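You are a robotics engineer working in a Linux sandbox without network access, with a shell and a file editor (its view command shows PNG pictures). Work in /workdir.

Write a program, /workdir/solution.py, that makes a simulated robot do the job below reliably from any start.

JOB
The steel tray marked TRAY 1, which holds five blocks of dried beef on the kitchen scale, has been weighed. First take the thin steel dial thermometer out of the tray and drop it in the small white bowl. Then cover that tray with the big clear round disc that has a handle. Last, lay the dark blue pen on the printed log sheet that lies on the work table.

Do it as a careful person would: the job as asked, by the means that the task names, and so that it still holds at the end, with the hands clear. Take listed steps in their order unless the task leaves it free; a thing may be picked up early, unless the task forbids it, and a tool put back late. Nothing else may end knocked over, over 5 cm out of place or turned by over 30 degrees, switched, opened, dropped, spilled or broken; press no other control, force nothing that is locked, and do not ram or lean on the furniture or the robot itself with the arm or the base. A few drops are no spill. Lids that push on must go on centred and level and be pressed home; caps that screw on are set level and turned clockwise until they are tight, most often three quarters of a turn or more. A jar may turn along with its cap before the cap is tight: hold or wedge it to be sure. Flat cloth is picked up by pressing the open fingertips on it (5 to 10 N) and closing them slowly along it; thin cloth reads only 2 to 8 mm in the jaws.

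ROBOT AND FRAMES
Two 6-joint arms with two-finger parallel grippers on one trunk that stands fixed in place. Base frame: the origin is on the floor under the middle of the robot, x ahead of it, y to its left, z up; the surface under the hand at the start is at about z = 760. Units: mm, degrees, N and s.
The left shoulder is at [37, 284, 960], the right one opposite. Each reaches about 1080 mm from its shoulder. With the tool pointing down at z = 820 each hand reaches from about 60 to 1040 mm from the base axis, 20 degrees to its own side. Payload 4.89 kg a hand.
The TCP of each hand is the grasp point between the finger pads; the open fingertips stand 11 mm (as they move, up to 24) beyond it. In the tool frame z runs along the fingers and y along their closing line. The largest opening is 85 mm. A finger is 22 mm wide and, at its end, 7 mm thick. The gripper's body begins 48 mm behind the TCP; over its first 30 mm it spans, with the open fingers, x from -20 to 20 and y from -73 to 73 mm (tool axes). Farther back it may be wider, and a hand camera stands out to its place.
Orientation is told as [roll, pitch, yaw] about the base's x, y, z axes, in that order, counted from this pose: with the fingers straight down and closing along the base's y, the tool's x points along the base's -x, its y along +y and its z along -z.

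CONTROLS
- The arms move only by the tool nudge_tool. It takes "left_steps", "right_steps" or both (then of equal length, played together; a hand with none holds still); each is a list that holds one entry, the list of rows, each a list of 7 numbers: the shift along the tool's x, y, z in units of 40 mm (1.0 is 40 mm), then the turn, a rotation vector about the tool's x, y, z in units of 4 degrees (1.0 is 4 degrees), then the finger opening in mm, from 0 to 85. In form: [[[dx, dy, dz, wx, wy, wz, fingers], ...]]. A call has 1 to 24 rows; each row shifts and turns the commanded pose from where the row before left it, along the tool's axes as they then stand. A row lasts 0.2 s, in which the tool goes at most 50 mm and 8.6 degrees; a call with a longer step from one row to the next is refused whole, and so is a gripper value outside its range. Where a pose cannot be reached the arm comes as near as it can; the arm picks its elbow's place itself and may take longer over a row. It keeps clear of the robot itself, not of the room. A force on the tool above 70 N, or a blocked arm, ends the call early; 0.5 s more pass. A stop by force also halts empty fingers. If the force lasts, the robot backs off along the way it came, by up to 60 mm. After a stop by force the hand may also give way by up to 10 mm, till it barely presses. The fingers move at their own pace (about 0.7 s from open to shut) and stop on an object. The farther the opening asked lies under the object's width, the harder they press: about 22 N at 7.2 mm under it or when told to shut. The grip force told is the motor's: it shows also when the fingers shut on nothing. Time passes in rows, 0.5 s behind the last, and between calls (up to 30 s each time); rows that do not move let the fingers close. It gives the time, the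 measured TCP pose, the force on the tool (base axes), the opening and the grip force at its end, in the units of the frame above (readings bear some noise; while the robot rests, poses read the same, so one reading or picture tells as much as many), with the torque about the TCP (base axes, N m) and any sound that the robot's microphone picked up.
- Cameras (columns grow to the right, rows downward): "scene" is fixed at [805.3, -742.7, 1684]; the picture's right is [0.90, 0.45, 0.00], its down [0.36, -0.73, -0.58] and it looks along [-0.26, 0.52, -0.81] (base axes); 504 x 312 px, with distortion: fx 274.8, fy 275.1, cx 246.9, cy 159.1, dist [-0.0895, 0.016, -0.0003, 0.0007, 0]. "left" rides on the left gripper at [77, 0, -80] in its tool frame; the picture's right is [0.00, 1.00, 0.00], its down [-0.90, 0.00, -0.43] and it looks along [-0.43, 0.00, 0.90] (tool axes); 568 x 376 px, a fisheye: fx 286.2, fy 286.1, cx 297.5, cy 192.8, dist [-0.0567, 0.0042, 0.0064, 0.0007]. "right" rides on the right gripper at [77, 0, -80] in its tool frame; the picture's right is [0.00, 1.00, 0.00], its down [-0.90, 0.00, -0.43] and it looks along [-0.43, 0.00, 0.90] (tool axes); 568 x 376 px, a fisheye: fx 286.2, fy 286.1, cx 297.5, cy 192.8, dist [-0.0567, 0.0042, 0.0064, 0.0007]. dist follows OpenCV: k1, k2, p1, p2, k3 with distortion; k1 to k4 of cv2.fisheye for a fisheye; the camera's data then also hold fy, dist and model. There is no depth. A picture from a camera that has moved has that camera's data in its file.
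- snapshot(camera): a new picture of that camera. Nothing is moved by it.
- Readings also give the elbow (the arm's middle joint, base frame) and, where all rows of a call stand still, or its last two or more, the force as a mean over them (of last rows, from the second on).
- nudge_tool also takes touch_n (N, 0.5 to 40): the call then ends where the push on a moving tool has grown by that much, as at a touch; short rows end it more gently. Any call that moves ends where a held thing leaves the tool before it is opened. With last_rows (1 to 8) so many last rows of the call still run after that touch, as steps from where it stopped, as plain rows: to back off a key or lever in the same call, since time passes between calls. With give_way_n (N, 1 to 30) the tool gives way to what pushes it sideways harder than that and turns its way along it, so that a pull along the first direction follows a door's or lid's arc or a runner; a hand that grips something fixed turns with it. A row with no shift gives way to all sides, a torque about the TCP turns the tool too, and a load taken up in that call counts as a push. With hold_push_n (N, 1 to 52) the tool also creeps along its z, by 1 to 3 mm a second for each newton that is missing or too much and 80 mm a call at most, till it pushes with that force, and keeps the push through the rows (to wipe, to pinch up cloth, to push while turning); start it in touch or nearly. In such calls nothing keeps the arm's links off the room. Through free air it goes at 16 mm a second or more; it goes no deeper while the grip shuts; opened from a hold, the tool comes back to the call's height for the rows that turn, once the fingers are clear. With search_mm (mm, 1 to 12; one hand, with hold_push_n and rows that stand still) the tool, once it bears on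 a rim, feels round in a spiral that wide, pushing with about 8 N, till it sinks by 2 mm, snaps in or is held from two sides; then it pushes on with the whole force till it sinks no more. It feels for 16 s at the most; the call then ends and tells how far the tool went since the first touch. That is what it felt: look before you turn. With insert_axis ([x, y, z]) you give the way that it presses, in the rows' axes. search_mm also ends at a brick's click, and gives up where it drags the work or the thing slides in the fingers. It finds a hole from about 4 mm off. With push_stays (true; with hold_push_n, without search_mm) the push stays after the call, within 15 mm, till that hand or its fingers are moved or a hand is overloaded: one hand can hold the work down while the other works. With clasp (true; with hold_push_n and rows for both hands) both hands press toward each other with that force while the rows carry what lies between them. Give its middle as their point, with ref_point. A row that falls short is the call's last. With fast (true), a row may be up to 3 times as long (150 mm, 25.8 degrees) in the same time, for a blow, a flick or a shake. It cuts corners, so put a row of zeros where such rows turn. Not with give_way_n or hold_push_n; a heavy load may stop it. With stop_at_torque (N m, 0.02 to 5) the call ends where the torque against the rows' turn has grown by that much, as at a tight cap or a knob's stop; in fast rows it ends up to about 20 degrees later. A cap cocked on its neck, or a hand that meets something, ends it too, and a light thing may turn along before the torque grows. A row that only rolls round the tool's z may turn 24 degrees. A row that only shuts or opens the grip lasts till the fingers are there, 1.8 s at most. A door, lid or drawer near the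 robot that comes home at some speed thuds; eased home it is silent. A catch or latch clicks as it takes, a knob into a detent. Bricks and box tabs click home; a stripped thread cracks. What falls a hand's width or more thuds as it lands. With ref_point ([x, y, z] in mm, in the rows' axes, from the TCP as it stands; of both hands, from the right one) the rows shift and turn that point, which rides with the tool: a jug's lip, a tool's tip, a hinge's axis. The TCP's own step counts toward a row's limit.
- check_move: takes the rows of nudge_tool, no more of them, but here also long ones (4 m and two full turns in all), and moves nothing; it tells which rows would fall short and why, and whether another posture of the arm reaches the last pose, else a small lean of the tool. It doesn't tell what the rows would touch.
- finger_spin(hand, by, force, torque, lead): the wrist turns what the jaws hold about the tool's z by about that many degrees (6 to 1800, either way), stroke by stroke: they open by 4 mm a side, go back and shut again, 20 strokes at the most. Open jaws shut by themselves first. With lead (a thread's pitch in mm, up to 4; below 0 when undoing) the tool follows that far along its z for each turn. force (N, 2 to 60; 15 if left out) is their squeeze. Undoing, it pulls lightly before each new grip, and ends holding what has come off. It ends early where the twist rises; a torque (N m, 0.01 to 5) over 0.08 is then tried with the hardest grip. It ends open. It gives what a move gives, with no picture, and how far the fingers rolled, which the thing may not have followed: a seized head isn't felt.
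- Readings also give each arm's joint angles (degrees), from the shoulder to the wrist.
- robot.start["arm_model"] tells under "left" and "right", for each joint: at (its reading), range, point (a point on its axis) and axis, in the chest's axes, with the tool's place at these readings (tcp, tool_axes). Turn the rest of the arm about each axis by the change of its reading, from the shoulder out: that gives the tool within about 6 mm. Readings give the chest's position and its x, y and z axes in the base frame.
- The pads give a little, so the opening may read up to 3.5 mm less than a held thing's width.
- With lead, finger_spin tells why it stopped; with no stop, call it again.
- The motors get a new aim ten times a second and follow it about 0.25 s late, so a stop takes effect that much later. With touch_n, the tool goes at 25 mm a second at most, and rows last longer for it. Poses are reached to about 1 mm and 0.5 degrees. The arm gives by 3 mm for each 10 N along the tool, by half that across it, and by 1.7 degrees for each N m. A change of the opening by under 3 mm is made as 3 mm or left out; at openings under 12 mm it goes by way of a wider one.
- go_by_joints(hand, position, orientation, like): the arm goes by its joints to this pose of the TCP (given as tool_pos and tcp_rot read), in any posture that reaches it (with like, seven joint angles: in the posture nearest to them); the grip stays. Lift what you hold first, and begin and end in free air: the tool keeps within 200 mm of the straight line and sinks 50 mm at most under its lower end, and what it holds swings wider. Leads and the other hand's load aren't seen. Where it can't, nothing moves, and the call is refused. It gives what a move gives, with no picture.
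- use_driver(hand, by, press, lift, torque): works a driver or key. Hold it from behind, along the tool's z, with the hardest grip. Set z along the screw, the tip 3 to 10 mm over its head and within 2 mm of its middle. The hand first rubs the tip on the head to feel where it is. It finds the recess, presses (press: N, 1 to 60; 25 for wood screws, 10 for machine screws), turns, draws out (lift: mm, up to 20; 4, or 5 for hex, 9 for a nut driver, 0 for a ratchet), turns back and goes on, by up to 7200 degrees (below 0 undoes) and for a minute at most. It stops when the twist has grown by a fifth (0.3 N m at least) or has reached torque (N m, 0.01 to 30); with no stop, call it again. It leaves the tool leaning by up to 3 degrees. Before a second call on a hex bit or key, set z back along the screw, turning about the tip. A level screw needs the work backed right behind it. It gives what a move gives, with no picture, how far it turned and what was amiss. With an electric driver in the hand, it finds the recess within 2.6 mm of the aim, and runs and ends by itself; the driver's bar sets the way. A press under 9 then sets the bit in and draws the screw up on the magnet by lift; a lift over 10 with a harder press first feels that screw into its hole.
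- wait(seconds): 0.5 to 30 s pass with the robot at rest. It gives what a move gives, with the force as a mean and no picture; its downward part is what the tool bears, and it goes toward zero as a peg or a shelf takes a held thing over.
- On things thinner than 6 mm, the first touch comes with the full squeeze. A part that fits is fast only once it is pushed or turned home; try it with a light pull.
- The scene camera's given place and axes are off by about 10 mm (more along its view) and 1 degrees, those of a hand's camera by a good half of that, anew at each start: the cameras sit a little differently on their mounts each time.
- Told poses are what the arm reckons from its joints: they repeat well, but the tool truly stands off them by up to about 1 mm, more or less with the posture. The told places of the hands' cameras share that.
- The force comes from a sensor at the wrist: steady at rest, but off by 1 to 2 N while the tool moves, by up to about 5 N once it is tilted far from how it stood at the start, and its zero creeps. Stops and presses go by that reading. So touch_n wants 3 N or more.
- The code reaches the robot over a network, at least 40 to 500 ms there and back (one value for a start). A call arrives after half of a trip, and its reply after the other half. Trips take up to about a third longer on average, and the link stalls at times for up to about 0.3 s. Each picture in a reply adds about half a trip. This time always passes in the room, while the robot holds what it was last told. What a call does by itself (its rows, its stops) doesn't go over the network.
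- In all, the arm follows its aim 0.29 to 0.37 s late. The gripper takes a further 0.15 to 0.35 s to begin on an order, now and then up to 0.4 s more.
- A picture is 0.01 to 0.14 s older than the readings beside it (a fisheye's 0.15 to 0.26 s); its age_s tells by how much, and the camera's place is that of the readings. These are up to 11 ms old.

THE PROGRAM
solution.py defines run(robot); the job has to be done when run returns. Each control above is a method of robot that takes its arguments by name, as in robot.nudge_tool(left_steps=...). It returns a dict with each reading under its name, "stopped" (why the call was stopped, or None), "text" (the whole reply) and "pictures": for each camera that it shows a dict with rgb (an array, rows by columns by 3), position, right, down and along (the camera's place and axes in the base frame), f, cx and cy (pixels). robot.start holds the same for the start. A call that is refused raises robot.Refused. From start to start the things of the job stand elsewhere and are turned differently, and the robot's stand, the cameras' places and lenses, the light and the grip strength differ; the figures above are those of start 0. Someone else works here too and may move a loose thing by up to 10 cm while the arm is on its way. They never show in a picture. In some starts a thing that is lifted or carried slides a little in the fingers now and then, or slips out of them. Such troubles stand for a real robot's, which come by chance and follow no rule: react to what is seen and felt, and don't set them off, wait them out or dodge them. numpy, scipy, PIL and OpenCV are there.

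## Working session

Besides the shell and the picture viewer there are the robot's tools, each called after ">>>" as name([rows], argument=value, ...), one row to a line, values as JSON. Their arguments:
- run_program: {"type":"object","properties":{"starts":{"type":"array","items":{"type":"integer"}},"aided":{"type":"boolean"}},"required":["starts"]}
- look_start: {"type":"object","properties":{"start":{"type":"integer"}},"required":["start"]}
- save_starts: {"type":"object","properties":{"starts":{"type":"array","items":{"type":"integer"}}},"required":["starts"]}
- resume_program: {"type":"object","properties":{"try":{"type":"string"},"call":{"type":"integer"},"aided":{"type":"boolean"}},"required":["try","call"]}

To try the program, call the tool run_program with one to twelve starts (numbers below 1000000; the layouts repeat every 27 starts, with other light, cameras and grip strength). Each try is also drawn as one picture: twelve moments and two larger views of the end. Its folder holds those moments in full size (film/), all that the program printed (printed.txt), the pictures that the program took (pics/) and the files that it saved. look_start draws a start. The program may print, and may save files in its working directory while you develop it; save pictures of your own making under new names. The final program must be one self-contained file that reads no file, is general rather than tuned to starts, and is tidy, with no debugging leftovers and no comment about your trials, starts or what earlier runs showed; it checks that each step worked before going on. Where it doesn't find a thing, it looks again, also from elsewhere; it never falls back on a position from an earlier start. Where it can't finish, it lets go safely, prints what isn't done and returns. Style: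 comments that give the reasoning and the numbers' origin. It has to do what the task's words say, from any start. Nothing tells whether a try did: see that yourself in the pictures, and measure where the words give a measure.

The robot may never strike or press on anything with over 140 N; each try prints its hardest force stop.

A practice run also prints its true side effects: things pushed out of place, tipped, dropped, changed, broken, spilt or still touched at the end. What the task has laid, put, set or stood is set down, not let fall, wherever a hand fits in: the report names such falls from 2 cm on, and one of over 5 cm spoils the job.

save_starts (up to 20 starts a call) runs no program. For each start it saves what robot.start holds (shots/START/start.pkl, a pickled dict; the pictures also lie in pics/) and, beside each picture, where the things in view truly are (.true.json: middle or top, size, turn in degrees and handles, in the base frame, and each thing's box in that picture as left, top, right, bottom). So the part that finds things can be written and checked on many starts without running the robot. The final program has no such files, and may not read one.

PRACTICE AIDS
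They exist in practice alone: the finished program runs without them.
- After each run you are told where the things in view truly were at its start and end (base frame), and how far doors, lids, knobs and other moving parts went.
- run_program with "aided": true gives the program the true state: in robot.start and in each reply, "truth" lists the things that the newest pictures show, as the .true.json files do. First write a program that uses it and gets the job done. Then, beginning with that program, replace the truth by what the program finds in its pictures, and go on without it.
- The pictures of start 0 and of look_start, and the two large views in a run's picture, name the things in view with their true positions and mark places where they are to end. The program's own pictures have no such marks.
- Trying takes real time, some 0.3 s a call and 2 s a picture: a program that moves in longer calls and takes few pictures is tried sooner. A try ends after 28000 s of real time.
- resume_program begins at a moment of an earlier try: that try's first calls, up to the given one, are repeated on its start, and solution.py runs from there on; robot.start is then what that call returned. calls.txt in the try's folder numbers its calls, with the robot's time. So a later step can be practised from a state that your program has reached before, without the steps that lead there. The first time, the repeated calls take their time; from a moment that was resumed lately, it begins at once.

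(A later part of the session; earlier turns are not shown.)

View /workdir/view/a.png

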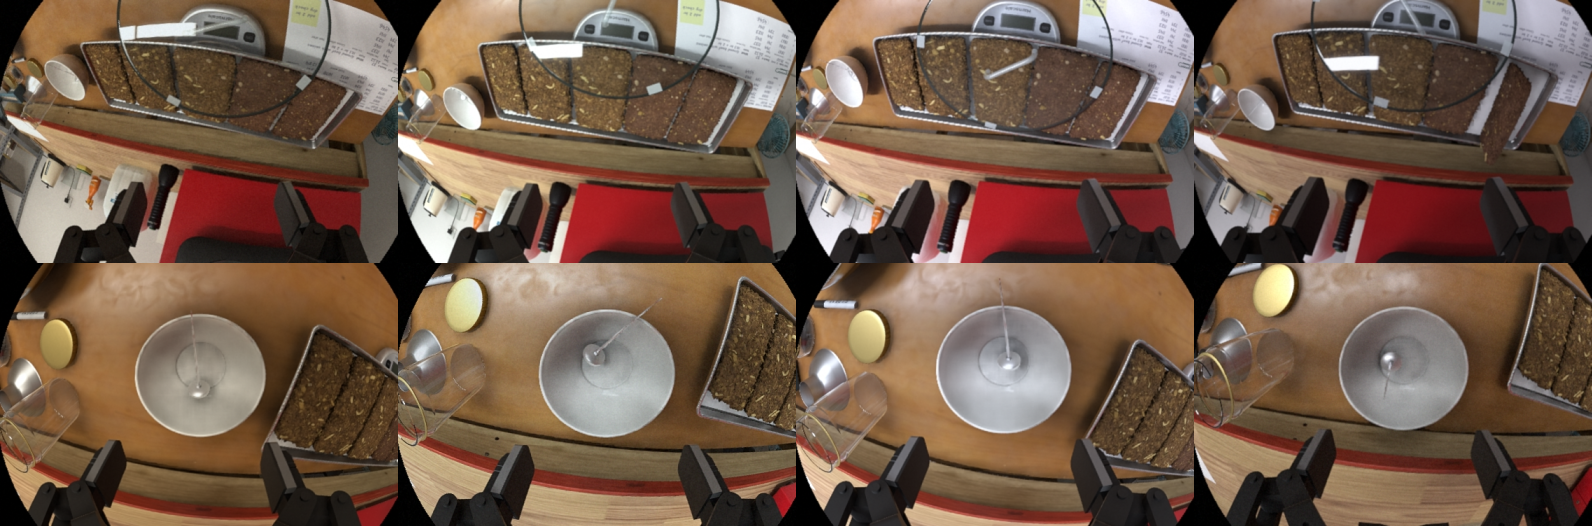

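```bash
cd /workdir && ls && wc -l src/*.py && cat dev/build.sh && cat src/a_head.py
```

```text
__pycache__
dev
pics
runs
shots
solution.py
src
start0
view
  130 src/a_head.py
  224 src/b_view.py
  150 src/c_find.py
  197 src/d_hand.py
  432 src/e_job.py
 1133 total
#!/bin/bash
cd /workdir; cat src/*.py > solution.py
for f in "$@"; do cat dev/$f.py >> solution.py; done
python -c "import solution" && wc -l solution.py
"""Thermometer from the tray into the bowl, clear disc onto the tray, pen onto the log sheet.

The right hand moves the thermometer, the left hand the disc and the pen. Everything is found
with the hand cameras, by fitting the known outline of each thing to the pictures. Each step
looks closely before it grips, checks the grip after every move, looks at its result, and starts
over from what it then sees if the result is not right.

Units: mm, degrees, N. Places are in the base frame unless said otherwise. A thing's pose is
x, y, z, yaw, pitch, roll; a tool pose is a pair (place, axes as columns); a grip is a tool pose
in the frame of the thing that it holds.
"""
import itertools
from collections import namedtuple

import cv2
import numpy as np
from scipy.spatial.transform import Rotation

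# Sizes of the things, and heights at which they rest, as measured on them.
TABLE_Z = 760.0
TRAY_HALF = (260.0, 102.0)    # half length and half width, over the rim
TRAY_FOOT_Z, TRAY_Z = 796.0, 817.0  # top of the scale, top of the tray's rim
SCALE_HALF, SCALE_SHIFT = (76.0, 106.0), 48.0  # the scale's keys stick out in front of the tray
BOWL_R, BOWL_Z = 75.0, 828.0  # outer edge of the rim
DIAL_R, STEM_END = 14.5, 119.0  # thermometer: from the dial's middle to its edge, to the stem's point
STEEP = -20                   # pitch from which its stem counts as standing up
DISC_R, DISC_T = 156.0, 6.0
BAR_Z, BAR_HALF = 30.5, 40.0  # disc's handle: axis of the bar over the underside, half its span
PEN_HALF, PEN_R = 78.0, 5.0
SHEET_HALF = (139.5, 108.0)   # US letter

UP = np.array([0.0, 0.0, 1.0])
DOWN = np.diag([-1.0, 1.0, -1.0])  # tool axes at roll = pitch = yaw = 0


class Unfinished(Exception):
    """The job cannot go on; the text says why."""


class Slipped(Exception):
    """What a hand carried has left its fingers."""


# ---------------------------------------------------------------- geometry

def heading(angle):
    """Level unit vector(s) at this angle from the base's x."""
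    angle = np.radians(angle)
    return np.stack([np.cos(angle), np.sin(angle), np.zeros_like(angle)], -1)


def bearing(vector):
    return float(np.degrees(np.arctan2(vector[1], vector[0])))


def wrap(angle, period=360.0):
    return (angle + period / 2) % period - period / 2


def apart(a, b):
    """Level distance between two places."""
    return float(np.hypot(a[0] - b[0], a[1] - b[1]))


def turn(yaw, pitch=0.0, roll=0.0):
    return Rotation.from_euler('ZYX', [yaw, pitch, roll], degrees=True).as_matrix()


def tipping(lean):
    """The turn that swings a downward direction towards the level vector `lean`, by its length."""
    return Rotation.from_rotvec(np.cross(lean, UP), degrees=True).as_matrix()


def yaw_and_lean(axes):
    """Splits tool axes so that they are tipping(lean) @ turn(yaw) @ DOWN."""
    lean = heading(bearing(axes[:, 2])) * np.degrees(np.arccos(np.clip(-axes[2, 2], -1, 1)))
    return bearing(-tipping(lean).T @ axes[:, 0]), lean


def pose_of(place, axes):
    return np.r_[place, Rotation.from_matrix(axes).as_euler('ZYX', degrees=True)]


def placed(points, pose):
    """A thing's own points in the base frame."""
    return np.asarray(points, float) @ turn(*pose[3:]).T + pose[:3]


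def own(points, pose):
    """Base-frame points in a thing's own frame."""
    return (np.asarray(points, float) - pose[:3]) @ turn(*pose[3:])


def tool_for(pose, grip):
    """Where the tool is when the thing that it holds has this pose."""
    return placed(grip[0], pose), turn(*pose[3:]) @ grip[1]


def grip_on(pose, tool):
    return own(tool[0], pose), turn(*pose[3:]).T @ tool[1]


def held_pose(tool, grip):
    axes = tool[1] @ grip[1].T
    return pose_of(tool[0] - axes @ grip[0], axes)


def shifted(tool, shift):
    return tool[0] + shift, tool[1]


def backed(tool, distance):
    """The tool drawn back along its fingers."""
    return shifted(tool, -distance * tool[1][:, 2])


def outside(points, pose, half, corner=0.0):
    """Level distance of points from a rectangle with rounded corners; below 0 inside it."""
    over = np.abs(own(points, pose)[..., :2]) - half + corner
    return np.linalg.norm(np.maximum(over, 0), axis=-1) + np.minimum(over.max(-1), 0) - corner


def box_corners(*ranges):
    return np.array(list(itertools.product(*ranges)), float)


def tip_reach(opening):
    """How far the fingertips stand beyond the TCP: they swing on 57.5 mm links, from 11 mm when
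    open to 24 mm when shut."""
    return np.sqrt(57.5 ** 2 - (opening / 2 - 5.7) ** 2) - 33.0
```

```bash
cd /workdir && cat src/b_view.py
```

```text
# ---------------------------------------------------------------- pictures

class View:
    """A hand camera's picture as a few cue images, with the camera's pose.

    The cues are logarithms, so that differences within one picture do not depend on exposure
    or colour cast. Table and beef are brown, whereas all the things sought are grey, white or
    blue: `grey` (blue over green and red) sets them off even in shadow.
    """

    def __init__(self, picture, tool, mount, opening):
        self.tool = tool
        self.set_mount(mount)
        self.focus = np.array([picture['f'], picture['fy']], np.float32)
        self.middle = np.array([picture['cx'], picture['cy']], np.float32)
        self.dist = [float(k) for k in picture['dist']]
        # The offset of 10 grey levels keeps the grain of dark parts from counting as colour.
        red, green, blue = np.moveaxis(np.asarray(picture['rgb'], np.float32) + 10, -1, 0)
        light = np.log((red + green + blue) / 3)
        grey = np.log(blue / (0.3 * red + 0.7 * green))
        # `thin` marks lines under 11 pixels wide, whether lighter or darker than what lies beside them.
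        patch = cv2.getStructuringElement(cv2.MORPH_ELLIPSE, (11, 11))
        thin = sum(cv2.morphologyEx(cv2.GaussianBlur(cue, (0, 0), 0.7), kind, patch)
                   for cue in (light, grey) for kind in (cv2.MORPH_TOPHAT, cv2.MORPH_BLACKHAT))
        self.cues = {'light': light, 'grey': grey, 'white': grey + 0.5 * light, 'dark': grey - light, 'thin': thin}
        hidden = self.hidden_pixels(light.shape, tool, opening)
        self.cues = {name: np.where(hidden, np.float32('nan'), cue) for name, cue in self.cues.items()}

    def set_mount(self, mount):
        self.place = self.tool[0] + self.tool[1] @ mount[0]
        self.axes = self.tool[1] @ mount[1]

    def hidden_pixels(self, shape, tool, opening):
        """The hand's own fingers, and the corners outside the lens's circle."""
        rows, cols = np.indices(shape)
        mask = (np.hypot(cols - self.middle[0], rows - self.middle[1]) > 284).astype(np.uint8)
        if opening is not None:
            tip, half = tip_reach(opening), opening / 2
            parts = [box_corners((-20, 20), np.linspace(-78, 78, 9), (-90, tip - 42))]
            for side in (-1, 1):
                parts.append(box_corners((-11, 11), (side * (half - 1), side * (half + 8)), (tip - 45, tip - 1)))
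                parts.append(box_corners((-8, 8), (side * half, side * (half + 14)), (tip - 45, tip - 10)))
            for part in parts:
                outline = cv2.convexHull(self.project(tool[0] + part @ tool[1].T).round().astype(np.int32))
                cv2.fillConvexPoly(mask, outline, 1)
        return mask > 0

    def project(self, points):
        """Pixels of base-frame points, by OpenCV's fisheye model."""
        seen = (points.astype(np.float32) - self.place.astype(np.float32)) @ self.axes.astype(np.float32)
        off = np.hypot(seen[..., 0], seen[..., 1]) + 1e-6
        angle = np.minimum(np.arctan2(off, seen[..., 2]), 1.4)  # beyond the lens's circle anyway
        square, (k1, k2, k3, k4) = angle * angle, self.dist
        bent = angle * (1 + square * (k1 + square * (k2 + square * (k3 + square * k4))))
        return seen[..., :2] * (bent / off)[..., None] * self.focus + self.middle

    def sample(self, cue, points):
        """The cue at a 2-D array of points; NaN where the camera cannot see."""
        return cv2.remap(self.cues[cue], self.project(points), None, cv2.INTER_LINEAR,
                         borderMode=cv2.BORDER_CONSTANT, borderValue=np.nan)


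# An outline tells what a thing looks like, as a list of marks (cue, step, probes). A probe is a
# row of the thing's own points: at the first there is more of the cue than at each of the others,
# by `step` where it shows clearly. The helpers below lay out rows at the given offsets.

def line(start, end, count, across, offsets):
    return np.linspace(start, end, count)[:, None] + np.outer(offsets, across)


def ring(radii, angles, z=0.0):
    return heading(np.asarray(angles, float))[:, None] * np.array(radii)[:, None] + z * UP


def rectangle(half, spacing, offsets):
    """Probes round a rectangle, with offsets outward, leaving out its rounded corners."""
    x, y = half
    return np.concatenate([side for s in (-1, 1) for side in (
        line((12 - x, s * y, 0), (x - 12, s * y, 0), int(2 * x / spacing), (0, s, 0), offsets),
        line((s * x, 12 - y, 0), (s * x, y - 12, 0), int(2 * y / spacing), (s, 0, 0), offsets))])


def rod(start, end, count, offsets, z=0.0):
    """Probes along the thing's x, with offsets along its y."""
    return line((start, 0, z), (end, 0, z), count, (0, 1, 0), offsets)


def end(x, outward, offsets):
    """Probes over a rod's end, with offsets outward."""
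    return line((x, -1, 0), (x, 1, 0), 3, (outward, 0, 0), offsets)


def votes(view, outline, poses):
    """For each mark, pose and probe, from 1 (as expected) to -1 (the reverse); NaN if out of sight."""
    turns = Rotation.from_euler('ZYX', poses[:, 3:], degrees=True).inv().as_matrix().astype(np.float32)
    for cue, step, probes in outline:
        points = probes.reshape(-1, 3).astype(np.float32) @ turns + poses[:, None, :3].astype(np.float32)
        values = view.sample(cue, points).reshape(len(poses), *probes.shape[:2])
        yield np.tanh((values[..., 0] - values[..., 1:].max(-1)) / step)


def support(views, outline, poses):
    """Mean vote for each pose, every mark weighing the same. What is out of sight votes 0."""
    poses = np.atleast_2d(poses)
    return np.concatenate([
        np.mean([np.nan_to_num(mark).mean(1) for view in views for mark in votes(view, outline, poses[i:i + 2000])], 0)
        for i in range(0, len(poses), 2000)])


def grid(x, y, z, yaw=(0,), pitch=(0,), roll=(0,)):
    """All poses made of these values."""
    return np.stack(np.meshgrid(x, y, z, yaw, pitch, roll, indexing='ij'), -1).reshape(-1, 6).astype(float)


def around(value, span, step):
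    return value + np.arange(-int(span / step), int(span / step) + 1) * step


def lattice(middle, radius, z, along, across, yaws=(0,), pitch=0.0):
    """Poses within a circle. A long thing needs fine steps only across its length."""
    poses = grid(around(0, radius, along), around(0, radius, across), [z], yaws, [pitch])
    poses = poses[np.hypot(poses[:, 0], poses[:, 1]) <= radius]
    poses[:, :2] = (poses[:, :1] * heading(poses[:, 3]) + poses[:, 1:2] * heading(poses[:, 3] + 90))[:, :2] + middle[:2]
    return poses


def refine(score, pose, steps, halvings=3):
    """Climb to the best pose nearby, halving the steps at each top. A step of 0 fixes that part."""
    moves = grid(*[(0, -step, step) if step else (0,) for step in steps])
    for _ in range(halvings + 1):
        for _ in range(12):
            best = int(np.argmax(score(pose + moves)))
            pose = pose + moves[best]
            if best == 0:
                break
        moves = moves / 2
    return pose


def leaders(poses, scores, count):
    """The best poses that differ from each other by 8 mm or 8 degrees."""
    order, best = np.argsort(-scores)[:3000], []
    while len(order) and len(best) < count:
        best.append(poses[order[0]])
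        gaps = poses[order] - best[-1]
        order = order[(np.abs(gaps[:, :3]).max(1) > 8) | (np.abs(wrap(gaps[:, 3:])).max(1) > 8)]
    return best


def agreement(views, outline, pose):
    """Like support, but over what is in sight, as long as that is half of a mark or more."""
    marks = [np.concatenate(mark, 1) for mark in zip(*(votes(view, outline, pose[None]) for view in views))]
    return float(np.mean([np.nansum(mark) / max(np.isfinite(mark).sum(), mark.size / 2) for mark in marks]))


def fit(views, rough, fine, poses, steps, count=16):
    """The pose with the most support, and its agreement: the leaders by the rough outline, which
    forgives the lattice's steps, are refined by the fine one."""
    def score(tried):
        return support(views, fine, tried)

    tops = np.array([refine(score, pose, steps) for pose in leaders(poses, support(views, rough, poses), count)])
    best = tops[np.argmax(score(tops))]
    return best, agreement(views, fine, best)


def finger_outline(opening):
    """The light side strips of both pads and their dark inner faces, in the tool frame."""
    tip, half, probes = tip_reach(opening) - 2.5, opening / 2, []  # the pads' ends are chamfered
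    for s in (-1, 1):
        face, inner, outer, base = s * half, s * (half + 1.5), s * (half + 7), tip - 34
        probes += [line((11, inner, tip - 2), (11, inner, base + 2), 12, (0, -s, 0), (-0.7, 0.7)),
                   line((11, outer, tip - 14), (11, outer, base + 2), 8, (0, s, 0), (-0.7, 0.7)),
                   line((11, inner + s, base), (11, outer - s, base), 6, (0, 0, -1), (-1, 1)),
                   line((8, face, tip), (-8, face, tip), 8, (0, s, -0.5), (-0.8, 0.8)),
                   line((-11, face, tip - 3), (-11, face, base + 3), 10, (0, s, 0), (-0.8, 0.8)),
                   line((11, face, tip), (11, inner + s, tip), 5, (0, 0, -1), (-1, 1))]
    return [('light', 0.4, np.concatenate(probes))]


def true_mount(shots, mount):
    """The camera's real place and axes in the tool frame, from its pictures of its own fingers.

    The told mount is off by up to 15 mm along the view. Fitting the fingers corrects it best
    just where it matters, at the fingertips. `shots` are pictures with their finger openings.
    """
    tool = np.zeros(3), np.eye(3)
    seen = [([View(picture, tool, mount, None)], finger_outline(opening)) for picture, opening in shots]

    def score(poses):
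        # The fingers fix the turn only weakly, so the told one, good to about 0.6 degrees, weighs in.
        return np.mean([support(*shot, poses) for shot in seen], 0) - 0.02 * (poses[:, 3:] ** 2).sum(1)

    shifts = grid(around(0, 12, 1.0), around(0, 12, 1.0), around(0, 26, 2.0))
    shifts[:, :3] = shifts[:, :3] @ mount[1].T
    pose = refine(score, shifts[np.argmax(score(shifts))], (0.5, 0.5, 0.5, 0.3, 0.3, 0.3))
    back = turn(*pose[3:]).T
    return (back @ (mount[0] - pose[:3]), back @ mount[1]), float(score(pose[None])[0])


def true_aim(views, mount, find, pose):
    """The mount turned about the fingertips until two views agree on a thing, and the thing's pose.

    The fingers leave the camera's aim off by up to 1.3 degrees, 8 mm in an overview. That error
    turns with the hand, so it shows as a gap between views taken a quarter turn apart.
    """
    def together(mount):
        for view in views:
            view.set_mount(mount)
        return find(views, pose, 20)

    pivot, turned, before = np.array([0.0, 0.0, 10.0]), mount, together(mount)
    # How far the thing seems to move for a turn about the tool's x and y. In a slanting view it
    # is up to twice that, so each round makes only 0.6 of the turn.
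    rates = [np.cross(axes.T[:2], pose[:3] - place - axes @ pivot).T[:2] for place, axes in (v.tool for v in views)]
    for _ in range(4):
        gap = find(views[1:], pose, 20)[0] - find(views[:1], pose, 20)[0]
        fix = Rotation.from_rotvec([*0.6 * np.linalg.solve(rates[0] - rates[1], gap[:2]), 0]).as_matrix()
        turned = fix @ (turned[0] - pivot) + pivot, fix @ turned[1]
        after = together(turned)
    # The bound is twice the worst error: a thing that was moved between the views asks for more.
    if after[1] > before[1] and Rotation.from_matrix(turned[1].T @ mount[1]).magnitude() < np.radians(2.6):
        return turned, after[0]
    return mount, pose
```

```bash
cd /workdir && cat src/c_find.py
```

```text
# ---------------------------------------------------------------- finding the things
# Each finder searches a circle and gives the best pose with its agreement, from about 0 (nothing
# there) to 1. Offsets come from the things' widths; the rough ones also span the lattice's steps.
# `possible` tells which poses make sense among the things already known.

def find_tray(views, middle, radius):
    """The steel rim, 6 mm wide: greyer than the table outside it and the beef inside it.
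    The tray's x runs along it and its y away from the robot."""
    rough = [('grey', 0.25, rectangle(TRAY_HALF, 45, (-5, beside))) for beside in (14, -50)]
    fine = [('grey', 0.25, rectangle(TRAY_HALF, 12, (-3, 4))), ('light', 0.4, rectangle(TRAY_HALF, 12, (-3, -10)))]
    return fit(views, rough, fine, lattice(middle, radius, TRAY_Z, 10, 6, range(-180, 0, 3)), (3, 3, 0, 1, 0, 0))


def find_bowl(views, middle, radius):
    """A white round of the rim's size. The mixing bowl is larger, the lids are smaller."""
    angles = np.arange(0, 360, 7.5)
    rough = [('white', 0.3, ring((BOWL_R - 8, BOWL_R + 14), angles[::2]))]
    fine = [('white', 0.3, ring((BOWL_R - 2.5, BOWL_R + 2.5), angles)),
            ('white', 0.3, ring((BOWL_R - 15, BOWL_R + 25), angles[::3]))]
    return fit(views, rough, fine, lattice(middle, radius, BOWL_Z, 6, 6), (2, 2, 0, 0, 0, 0))


def find_sheet(views, middle, radius):
    """A white rectangle of the sheet's size, with its axes as the tray's, which hides part of it."""
    rough = [('white', 0.3, rectangle(SHEET_HALF, 30, (-12, 12)))]
    fine = [('white', 0.3, rectangle(SHEET_HALF, 10, (-3, 3)))]
    return fit(views, rough, fine, lattice(middle, radius, TABLE_Z, 12, 12, range(-180, 0, 5)), (4, 4, 0, 2, 0, 0))


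def find_pen(views, middle, radius, possible):
    """The pen's x runs from its steel point over a black grip (-59 to -24) to the blue barrel.
    The marker, whose barrel is white, and dark cracks lack that change from black to blue."""
    rough = [('dark', 0.4, rod(-50, 68, 6, (0, -12, 12))), ('grey', 0.3, rod(-10, 55, 3, (0, -12, 12)))]
    fine = [('dark', 0.5, np.concatenate([rod(-56, 60, 14, (s * 2.5, s * 8)) for s in (-1, 1)])),
            ('dark', 0.5, rod(-56, 74, 14, (0, -11, 11))),
            ('dark', 0.5, np.concatenate([end(-59, -1, (-4, 6)), end(PEN_HALF, 1, (-4, 5))])),
            ('grey', 0.15, line((-50, 0, 0), (-30, 0, 0), 4, (1, 0, 0), (60, 0)))]
    poses = lattice(middle, radius, TABLE_Z + PEN_R, 15, 5, range(0, 360, 4))
    return fit(views, rough, fine, poses[possible(poses)], (3, 3, 0, 2, 0, 0))


def find_thermometer(views, middle, radius, possible):
    """The thermometer's x runs from the middle of the dial along the stem, which is 3 mm thick.

    It is sought level on the tray's rim, and on the table, where the dial props it up by 6 degrees.
    A second view from another side tells the true height and slope, should it lie otherwise.
    """
    ends = np.array([[(90, 0, 0), (150, 0, 0)], [(0, 0, 0), (-2, 24, 0)], [(0, 0, 0), (-2, -24, 0)]])
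    rough = [('grey', 0.15, rod(20, 105, 7, (0, -7, 7))),
             ('grey', 0.15, line((0, -8, 0), (0, 8, 0), 2, (1, 0, 0), (0, -16))),
             ('grey', 0.15, ends)]
    fine = [('grey', 0.25, rod(16, 60, 12, (0, -4, 4))),
            ('grey', 0.25, rod(64, 110, 12, (0, -4, 4))),
            ('grey', 0.25, np.concatenate([line((0, -9, 0), (0, 9, 0), 6, (1, 0, 0), (-1, x)) for x in (-6, -14)])),
            ('grey', 0.25, np.concatenate([rod(-1, 1, 2, (s * (DIAL_R - 4), s * (DIAL_R + 4))) for s in (-1, 1)])),
            ('grey', 0.2, line((STEM_END, 0, 0), (STEM_END + 6, 0, 0), 4, (1, 0, 0), (-12, 3)))]
    pose, seen = find_steep_thermometer(views, middle, radius, possible)
    found = [(pose, seen + 0.15)]  # its outline is stricter: other things agree with it by 0.4 at most
    for z, slope in ((TRAY_Z + 2, 0), (TABLE_Z + DIAL_R, 6)):
        poses = lattice(middle, radius, z, 5, 2.5, range(0, 360, 3), slope)
        pose, _ = fit(views[:1], rough, fine, poses[possible(poses)], (1.5, 1.5, 0, 1, 0, 0))
        pose, seen = fit(views, fine, fine, pose[None], (1, 1, 0, 0.5, 0, 0))
        found.append((pose, seen))
        if len(views) > 1:
            pose, seen = fit(views, fine, fine, along_rays(views[0], pose), (1, 1, 1, 0.5, 1, 0), count=3)
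            found.append((pose, seen - 0.08))  # two more free numbers always fit a little better
    return max(found, key=lambda result: result[1])


def find_steep_thermometer(views, middle, radius, possible):
    """After a fall the heavy dial mostly ends flat on the table, with the stem upright or leaning
    on something. Such a stem mirrors the table, so it shows only as a thin line."""
    angles = np.arange(0, 360, 20)
    face = np.concatenate([ring([DIAL_R - 7], angles)] + [ring([DIAL_R + 6], angles + by) for by in (-60, 0, 60)], 1)
    dial = [('grey', 0.4, face[..., ::-1])]
    stem = [('thin', 0.1, rod(12, 100, 16, (0, -4.5, 4.5)))]
    poses = lattice(middle, radius, TABLE_Z + 5, 3, 3, pitch=-89)
    pose, _ = fit(views, dial, dial, poses[possible(poses)], (1.5, 1.5, 0, 0, 0, 0), count=4)
    poses = pose + grid([0], [0], [0], range(0, 360, 4), range(0, 90 + STEEP, 3))
    poses[:, 2] += (DIAL_R - 5) * np.cos(np.radians(poses[:, 4]))
    pose, seen = fit(views, stem, 2 * dial + stem, poses[poses[:, 4] == pose[4]], (1, 1, 0, 0, 0, 0), count=3)
    if len(views) > 1:  # one view does not tell a slope
        leaning, better = fit(views, stem, 2 * dial + stem, poses, (1, 1, 0, 2, 1.5, 0), count=6)
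        if better > seen + 0.1:
            return leaning, better
    # An upright stem has no heading. This one keeps the next look on the side that shows the dial.
    pose[3] = yaw_and_lean(views[0].tool[1])[0] + 90
    return pose, seen


def along_rays(view, pose):
    """All poses of the thermometer that look like this one from that camera."""
    rays = placed([(0, 0, 0), (100, 0, 0)], pose) - view.place
    heights = box_corners(np.arange(TABLE_Z, BOWL_Z + 15, 2), np.arange(TABLE_Z, BOWL_Z + 25, 3))
    dial, stem = (view.place + rays * ((heights - view.place[2]) / rays[:, 2])[..., None]).transpose(1, 0, 2)
    x, y, z = (stem - dial).T
    return np.column_stack([dial, np.degrees([np.arctan2(y, x), -np.arctan2(z, np.hypot(x, y)), 0 * x]).T])


def dark_patch(view, bowl):
    """How much darker than its surroundings the darkest patch in the bowl is. The empty bowl is
    shaded smoothly, so closing over 35 mm leaves it as it is, but fills in a dial and its shadow."""
    x, y = np.meshgrid(around(0, BOWL_R, 1), around(0, BOWL_R, 1))
    light = view.sample('light', bowl[:3] + np.stack([x, y, 0 * x], -1))
    inside = (np.hypot(x, y) < BOWL_R - 7) & np.isfinite(light)
    weight = cv2.GaussianBlur(inside.astype(np.float32), (0, 0), 2.5)
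    light = cv2.GaussianBlur(np.where(inside, light, 0), (0, 0), 2.5) / np.maximum(weight, 1e-3)
    patch = cv2.getStructuringElement(cv2.MORPH_ELLIPSE, (35, 35))
    closed = cv2.morphologyEx(np.where(inside, light, 0), cv2.MORPH_CLOSE, patch)
    return float(np.where(inside, closed - light, 0).max())


# The disc's x runs along the bar of its handle, from the bar's middle. Of the disc itself only the
# dark seal round its edge shows, and four white clips (14 by 22 mm) at 45 degrees to the handle.
SEAL = [('dark', 0.25, ring((DISC_R - 2, DISC_R - 10, DISC_R + 6), range(0, 360, 5), DISC_T / 2 - BAR_Z))]
CLIP = np.array([[(146, y), (135, y)] for y in (-7, -3, 3, 7)]
                + [[(x, 8 * s), (x, 14 * s)] for x in (143, 147) for s in (-1, 1)])
CLIPS = [('white', 0.3, np.concatenate([np.insert(CLIP * 1.0, 2, DISC_T + 1 - BAR_Z, -1) @ turn(angle).T
                                        for angle in (45, 135, 225, 315)]))]
HANDLE = [('white', 0.15, rod(6 - BAR_HALF, BAR_HALF - 6, 12, (0, -8, 8)))]


def find_disc(views, middle, radius, possible):
    """First the seal, flat on the table or the tray, or else with one edge on the table and the
    other propped up; then the turn at which clips and handle fit."""
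    rough = [(cue, step, probes[::2]) for cue, step, probes in SEAL]
    poses = np.concatenate([lattice(middle, radius, z + BAR_Z, 3, 3) for z in (TABLE_Z, TRAY_Z)])
    pose, seen = fit(views, rough, SEAL, poses[possible(poses)], (1.5, 1.5, 0, 0, 0, 0))
    if seen < 0.45:
        poses = np.concatenate([lattice(middle, min(radius, 160), TABLE_Z + BAR_Z + DISC_R * np.sin(np.radians(tilt)),
                                        4, 4, range(0, 360, 24), tilt) for tilt in (5, 10, 15, 20, 26)])
        poses = np.array(leaders(poses, support(views[:1], rough, poses) * possible(poses), 40))
        tilted, better = fit(views, rough, SEAL, poses, (2, 2, 2, 0, 1.5, 1.5), count=8)
        if better > seen + 0.15:  # three more free numbers always fit a little better
            pose = tilted
    spun = np.array([pose_of(pose[:3], turn(*pose[3:]) @ turn(angle)) for angle in range(0, 180, 2)])
    return fit(views, CLIPS + HANDLE, 2 * SEAL + CLIPS + HANDLE, spun, (1, 1, 0, 1, 0, 0), count=4)


def find_held_disc(view, pose):
    """The disc in the fingers, where it can slide along the bar or down, and swing. Little of the
    seal is in sight from so near, so `pose` stands unless another one fits clearly better."""
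    outline = 2 * SEAL + CLIPS
    slides = grid(around(0, 20, 4), [0], around(-6, 8, 4), [0], around(0, 18, 3), around(0, 15, 3))
    slides[:, :3] = slides[:, :3] @ turn(pose[3]).T
    slid, seen = fit([view], outline, outline, pose + slides, (1, 1, 1, 0, 1, 1), count=3)
    pose, still = fit([view], outline, outline, pose + grid(*[(-2, 0, 2)] * 3), (0, 0, 0, 1, 0, 0), count=1)
    return (slid, seen) if seen > still + 0.25 else (pose, still)
```

```bash
cd /workdir && cat src/d_hand.py
```

```text
# ---------------------------------------------------------------- the hands

def hand_points(opening):
    """Points on the outside of gripper, camera and wrist, in the tool frame. Above the pads they
    include 5 mm to spare, since the links' shape is known only roughly."""
    tip, half = tip_reach(opening), opening / 2
    # Sections from the fingertips back: distance behind them, half sizes along x and y.
    back, x, y = np.array([(0, 11, half + 7), (10, 11, half + 12), (38, 16, half + 25), (51, 22, half + 37),
                           (62, 25, half + 43), (88, 25, 72), (105, 45, 72), (145, 50, 55), (310, 50, 55)]).T
    behind = np.arange(0, 310, 5.0)
    sizes = np.column_stack([np.interp(behind, back, x), np.interp(behind, back, y), tip - behind])
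    square = box_corners(np.linspace(-1, 1, 5), np.linspace(-1, 1, 5), [1])
    camera = box_corners(np.linspace(50, 105, 5), np.linspace(-30, 30, 5), np.linspace(-115, -60, 8))
    return np.concatenate([(sizes[:, None] * square[np.abs(square[:, :2]).max(1) == 1]).reshape(-1, 3), camera])


class Hand:
    """One arm with its gripper and camera."""

    def __init__(self, robot, side):
        self.robot, self.side, self.reading = robot, side, robot.start
        self.shoulder = np.add(robot.start['chest position'], robot.start['arm_model'][side]['point'][0])
        self.opening = 85.0    # what the fingers were last told
        self.taken_at = None   # tool pose at which the thing now held was gripped
        self.view = None       # the newest one
        picture, (place, axes) = robot.start['pictures'][side], self.tool
        told = np.column_stack([picture['right'], picture['down'], picture['along']])
        self.mount = (picture['position'] - place) @ axes, Rotation.from_matrix(axes.T @ told).as_matrix()
        self.shots = [(picture, self.width)]  # gathered until the mount has been corrected

    @property
    def tool(self):
        roll, pitch, yaw = self.reading[self.side + '_tcp_rot']
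        return np.array(self.reading[self.side + '_tool_pos'], float), turn(yaw, pitch, roll) @ DOWN

    @property
    def width(self):
        return float(self.reading[self.side + '_grip_width'])

    def outward(self, place):
        """The heading in which the arm reaches out to that place."""
        return bearing(place[:3] - self.shoulder)

    def reaches(self, tool):
        """Whether the elbow stays bent by 24 degrees or more and the wrist well within its roll.

        From the arm's model: the wrist lies 242 mm behind the TCP and 134 mm inward of the plane of
        the two long links (817 mm together), which end another 100 mm from it.
        """
        wrist = backed(tool, 242)[0] - self.shoulder
        inward = np.degrees(np.arcsin(134 / max(np.hypot(*wrist[:2]), 200)))
        plane = bearing(wrist) + (inward if self.side == 'left' else -inward)
        normal = heading(plane + 90)
        link = np.cross(normal, tool[1][:, 2])
        joint = wrist - normal * (wrist @ normal) + 100 * link / np.linalg.norm(link)
        return np.linalg.norm(joint) < 799 and abs(wrap(yaw_and_lean(tool[1])[0] - plane)) < 155

    def path(self, tool, step):
        """Tool poses from here to there, `step` mm and 7 degrees apart at most. The hand rolls by
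        way of its outward heading, never the other way round through the wrist's stop."""
        ends = []
        for place, axes in (self.tool, tool):
            yaw, lean = yaw_and_lean(axes)
            ends.append(np.r_[place, lean, self.outward(place) + wrap(yaw - self.outward(place))])
        change = ends[1] - ends[0]
        count = max(np.linalg.norm(change[:3]) / step, (np.linalg.norm(change[3:6]) + abs(change[6])) / 7)
        return [(state[:3], tipping(state[3:6]) @ turn(state[6]) @ DOWN)
                for state in np.linspace(*ends, int(count) + 2)]

    def move(self, tool=None, opening=None, step=40.0, touch=None):
        """Goes straight to that tool pose, `step` mm in each 0.2 s; tells whether it got there.
        With `touch` it stops at that force; the stop comes 0.3 s late, so keep `step` small."""
        tool = tool or self.tool
        self.opening = self.opening if opening is None else float(opening)
        rows = [[*((there - here) @ axes / 40), *(Rotation.from_matrix(axes.T @ then).as_rotvec(degrees=True) / 4)]
                for (here, axes), (there, then) in itertools.pairwise(self.path(tool, step))]
        # A still row at the end lets the arm settle before a picture, which is up to 0.26 s old.
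        rows = [[*map(float, row), self.opening] for row in rows + [np.zeros(6)]]
        guard = {'touch_n': touch} if touch else {}
        for first in range(0, len(rows), 24):
            self.reading = self.robot.nudge_tool(**{self.side + '_steps': [rows[first:first + 24]]}, **guard)
            if self.reading['stopped']:
                return False
        return np.linalg.norm(self.tool[0] - tool[0]) < 5

    def carry(self, tool, step=25.0, touch=None):
        """Moves with a thing in the fingers. The thinnest one, the stem, reads about 3 mm."""
        arrived = self.move(tool, step=step, touch=touch)
        stopped = self.reading['stopped'] or ''
        if self.width < 1.5 or 'left the tool' in stopped:
            self.taken_at = None
            raise Slipped
        if stopped and not touch:
            raise Unfinished(f'the {self.side} hand ran into something')
        return arrived

    def release(self, opening):
        """Opens the fingers and draws them back off the thing."""
        self.taken_at = None
        self.move(opening=opening)
        self.move(backed(self.tool, 50), step=12)
        self.rise()

    def rise(self):
        """Straight up until the fingertips are above all that the job's things can reach."""
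        height = self.tool[0][2]
        if height < 920:  # the thermometer, standing upright, ends at 882
            self.move(shifted(self.tool, (925 - height) * UP), step=25)

    def look(self):
        picture = self.robot.snapshot(camera=self.side)['pictures'][self.side]
        if self.shots and self.width > 80:
            # Two backgrounds tell the fingers' edges from the room's. A good fit scores over 0.8.
            self.shots.append((picture, self.width))
            mount, score = true_mount(self.shots[-2:], self.mount)
            if score > 0.55:
                self.mount, self.shots = mount, []
        self.view = View(picture, self.tool, self.mount, self.width)
        return self.view

    def look_at(self, target, yaw, distance, forward=0.0):
        """A view with the fingers pointing at the target, tipped `forward` towards their yaw, and
        outward as far as needed to reach it and, high up, to stay well in front of the dryer."""
        outward = self.outward(target)
        yaw = outward + wrap(yaw - outward, 180)
        for lean in range(0, 45, 4):
            axes = tipping(lean * heading(outward) + forward * heading(yaw)) @ turn(yaw) @ DOWN
            tool = backed((target[:3], axes), distance)
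            if self.reaches(tool) and (tool[0][0] < 760 or tool[0][2] < 1000):
                break
        if self.taken_at:
            self.carry(tool)
        else:
            self.move(tool, opening=85)
        return self.look()

    def correct_aim(self, find, pose):
        """Looks from another side at the thing that it has just found; gives its better pose."""
        first, outward = self.view, self.outward(pose)
        yaw = outward + np.copysign(85, wrap(outward - yaw_and_lean(self.tool[1])[0]))
        self.mount, pose = true_aim([first, self.look_at(pose, yaw, 290)], self.mount, find, pose)
        return pose


def rod_grip(spot, flip, lean, floor, opening):
    """A grip across a rod that lies along x, at x = spot, with the fingers leaning by that level
    vector. It goes as deep as the corners of the fingertips stay above `floor`, but leaves the rod
    5 mm beyond the TCP at least. Also gives how far the pads then reach past the rod's axis."""
    axes = tipping(lean * (0, 1, 0)) @ tipping(lean * (1, 0, 0)) @ turn(flip) @ DOWN
    corners = np.concatenate([box_corners((-11, 11), (-w / 2 - 7, w / 2 + 7), [tip_reach(w)]) for w in (opening, 8)])
    short = max(5.0, (floor - (corners @ axes[2]).min()) / -axes[2, 2])
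    bite = (tip_reach(8) - short) * np.cos(np.radians(lean[0])) + 11 * np.sin(np.radians(abs(lean[0])))
    return backed((np.array([spot, 0.0, 0.0]), axes), short), bite


# The grip makers give (cost, grip); the cheapest grip that has room and is in reach is used.
# `outward` is the arm's heading in the thing's own frame.

def thermometer_grips(pose, outward):
    """The stem lies too low over the beef for the fingers, so they pinch the upper half of the
    dial by its faces, ending 4.5 mm above the stem. Only on the table is the stem a way out.
    A stem that stands up is taken near its point, with the fingers at 45 degrees to it and the
    camera on the side of the point, so that it can be laid over for the bowl."""
    for flip, roll in itertools.product((-90, 90), range(-36, 37, 12)):
        axes = turn(0, 0, roll) @ turn(flip) @ DOWN
        yield abs(roll) + abs(wrap(flip - outward)) / 20, backed((np.zeros(3), axes), tip_reach(7) + 4.5)
    for spot, flip, lean in itertools.product((55, 80, 30), (0, 180), (0, -20, 20, -40, 40)):
        height = placed((spot, 0, 0), pose)[2] - TABLE_Z
        grip, bite = rod_grip(spot, flip, np.array([lean, 0.0, 0.0]), max(2 - height, -8), 20)
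        if bite > 3:
            yield 40 + abs(lean) + abs(wrap(flip - outward)) / 20, grip
    if pose[4] <= STEEP:
        (place, axes), _ = rod_grip(95, 180, np.array([-45.0, 0.0, 0.0]), -14, 20)
        for roll in range(0, 360, 15):
            spin = turn(0, 0, roll)
            yaw, lean = yaw_and_lean(turn(0, pose[4]) @ spin @ axes)
            yield np.linalg.norm(lean) / 4 + abs(wrap(yaw - outward)) / 10, (spin @ place, spin @ axes)


def disc_grips(pose, outward):
    """Deep on the middle of the bar, 3 mm over the disc. The tray is at the end of the arm's
    reach, so the fingers lean outward by 12 degrees or more."""
    for flip, lean in itertools.product((0, 180), (12, 18, 24, 30, 36)):
        grip, _ = rod_grip(0, flip, lean * heading(outward), DISC_T + 3 - BAR_Z, 34)
        yield lean + abs(wrap(flip - outward)) / 5, grip


def pen_grips(pose, outward):
    """Upright on its middle, 1.5 mm over the table; where the disc overhangs it, leaning and
    nearer to an end."""
    for spot, flip, along, across in itertools.product((0, -20, 20, -40, 40, -52, 60), (0, 180),
                                                       (0, -15, 15, -30, 30, -45, 45, -55, 55), (0, -6, 6)):
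        grip, bite = rod_grip(spot, flip, np.array([along, across, 0.0]), 1.5 - PEN_R, 24)
        if bite > 1.5:
            yield abs(spot) / 2 + abs(along) + 6 * abs(across) + abs(wrap(flip - outward)) / 20, grip
```

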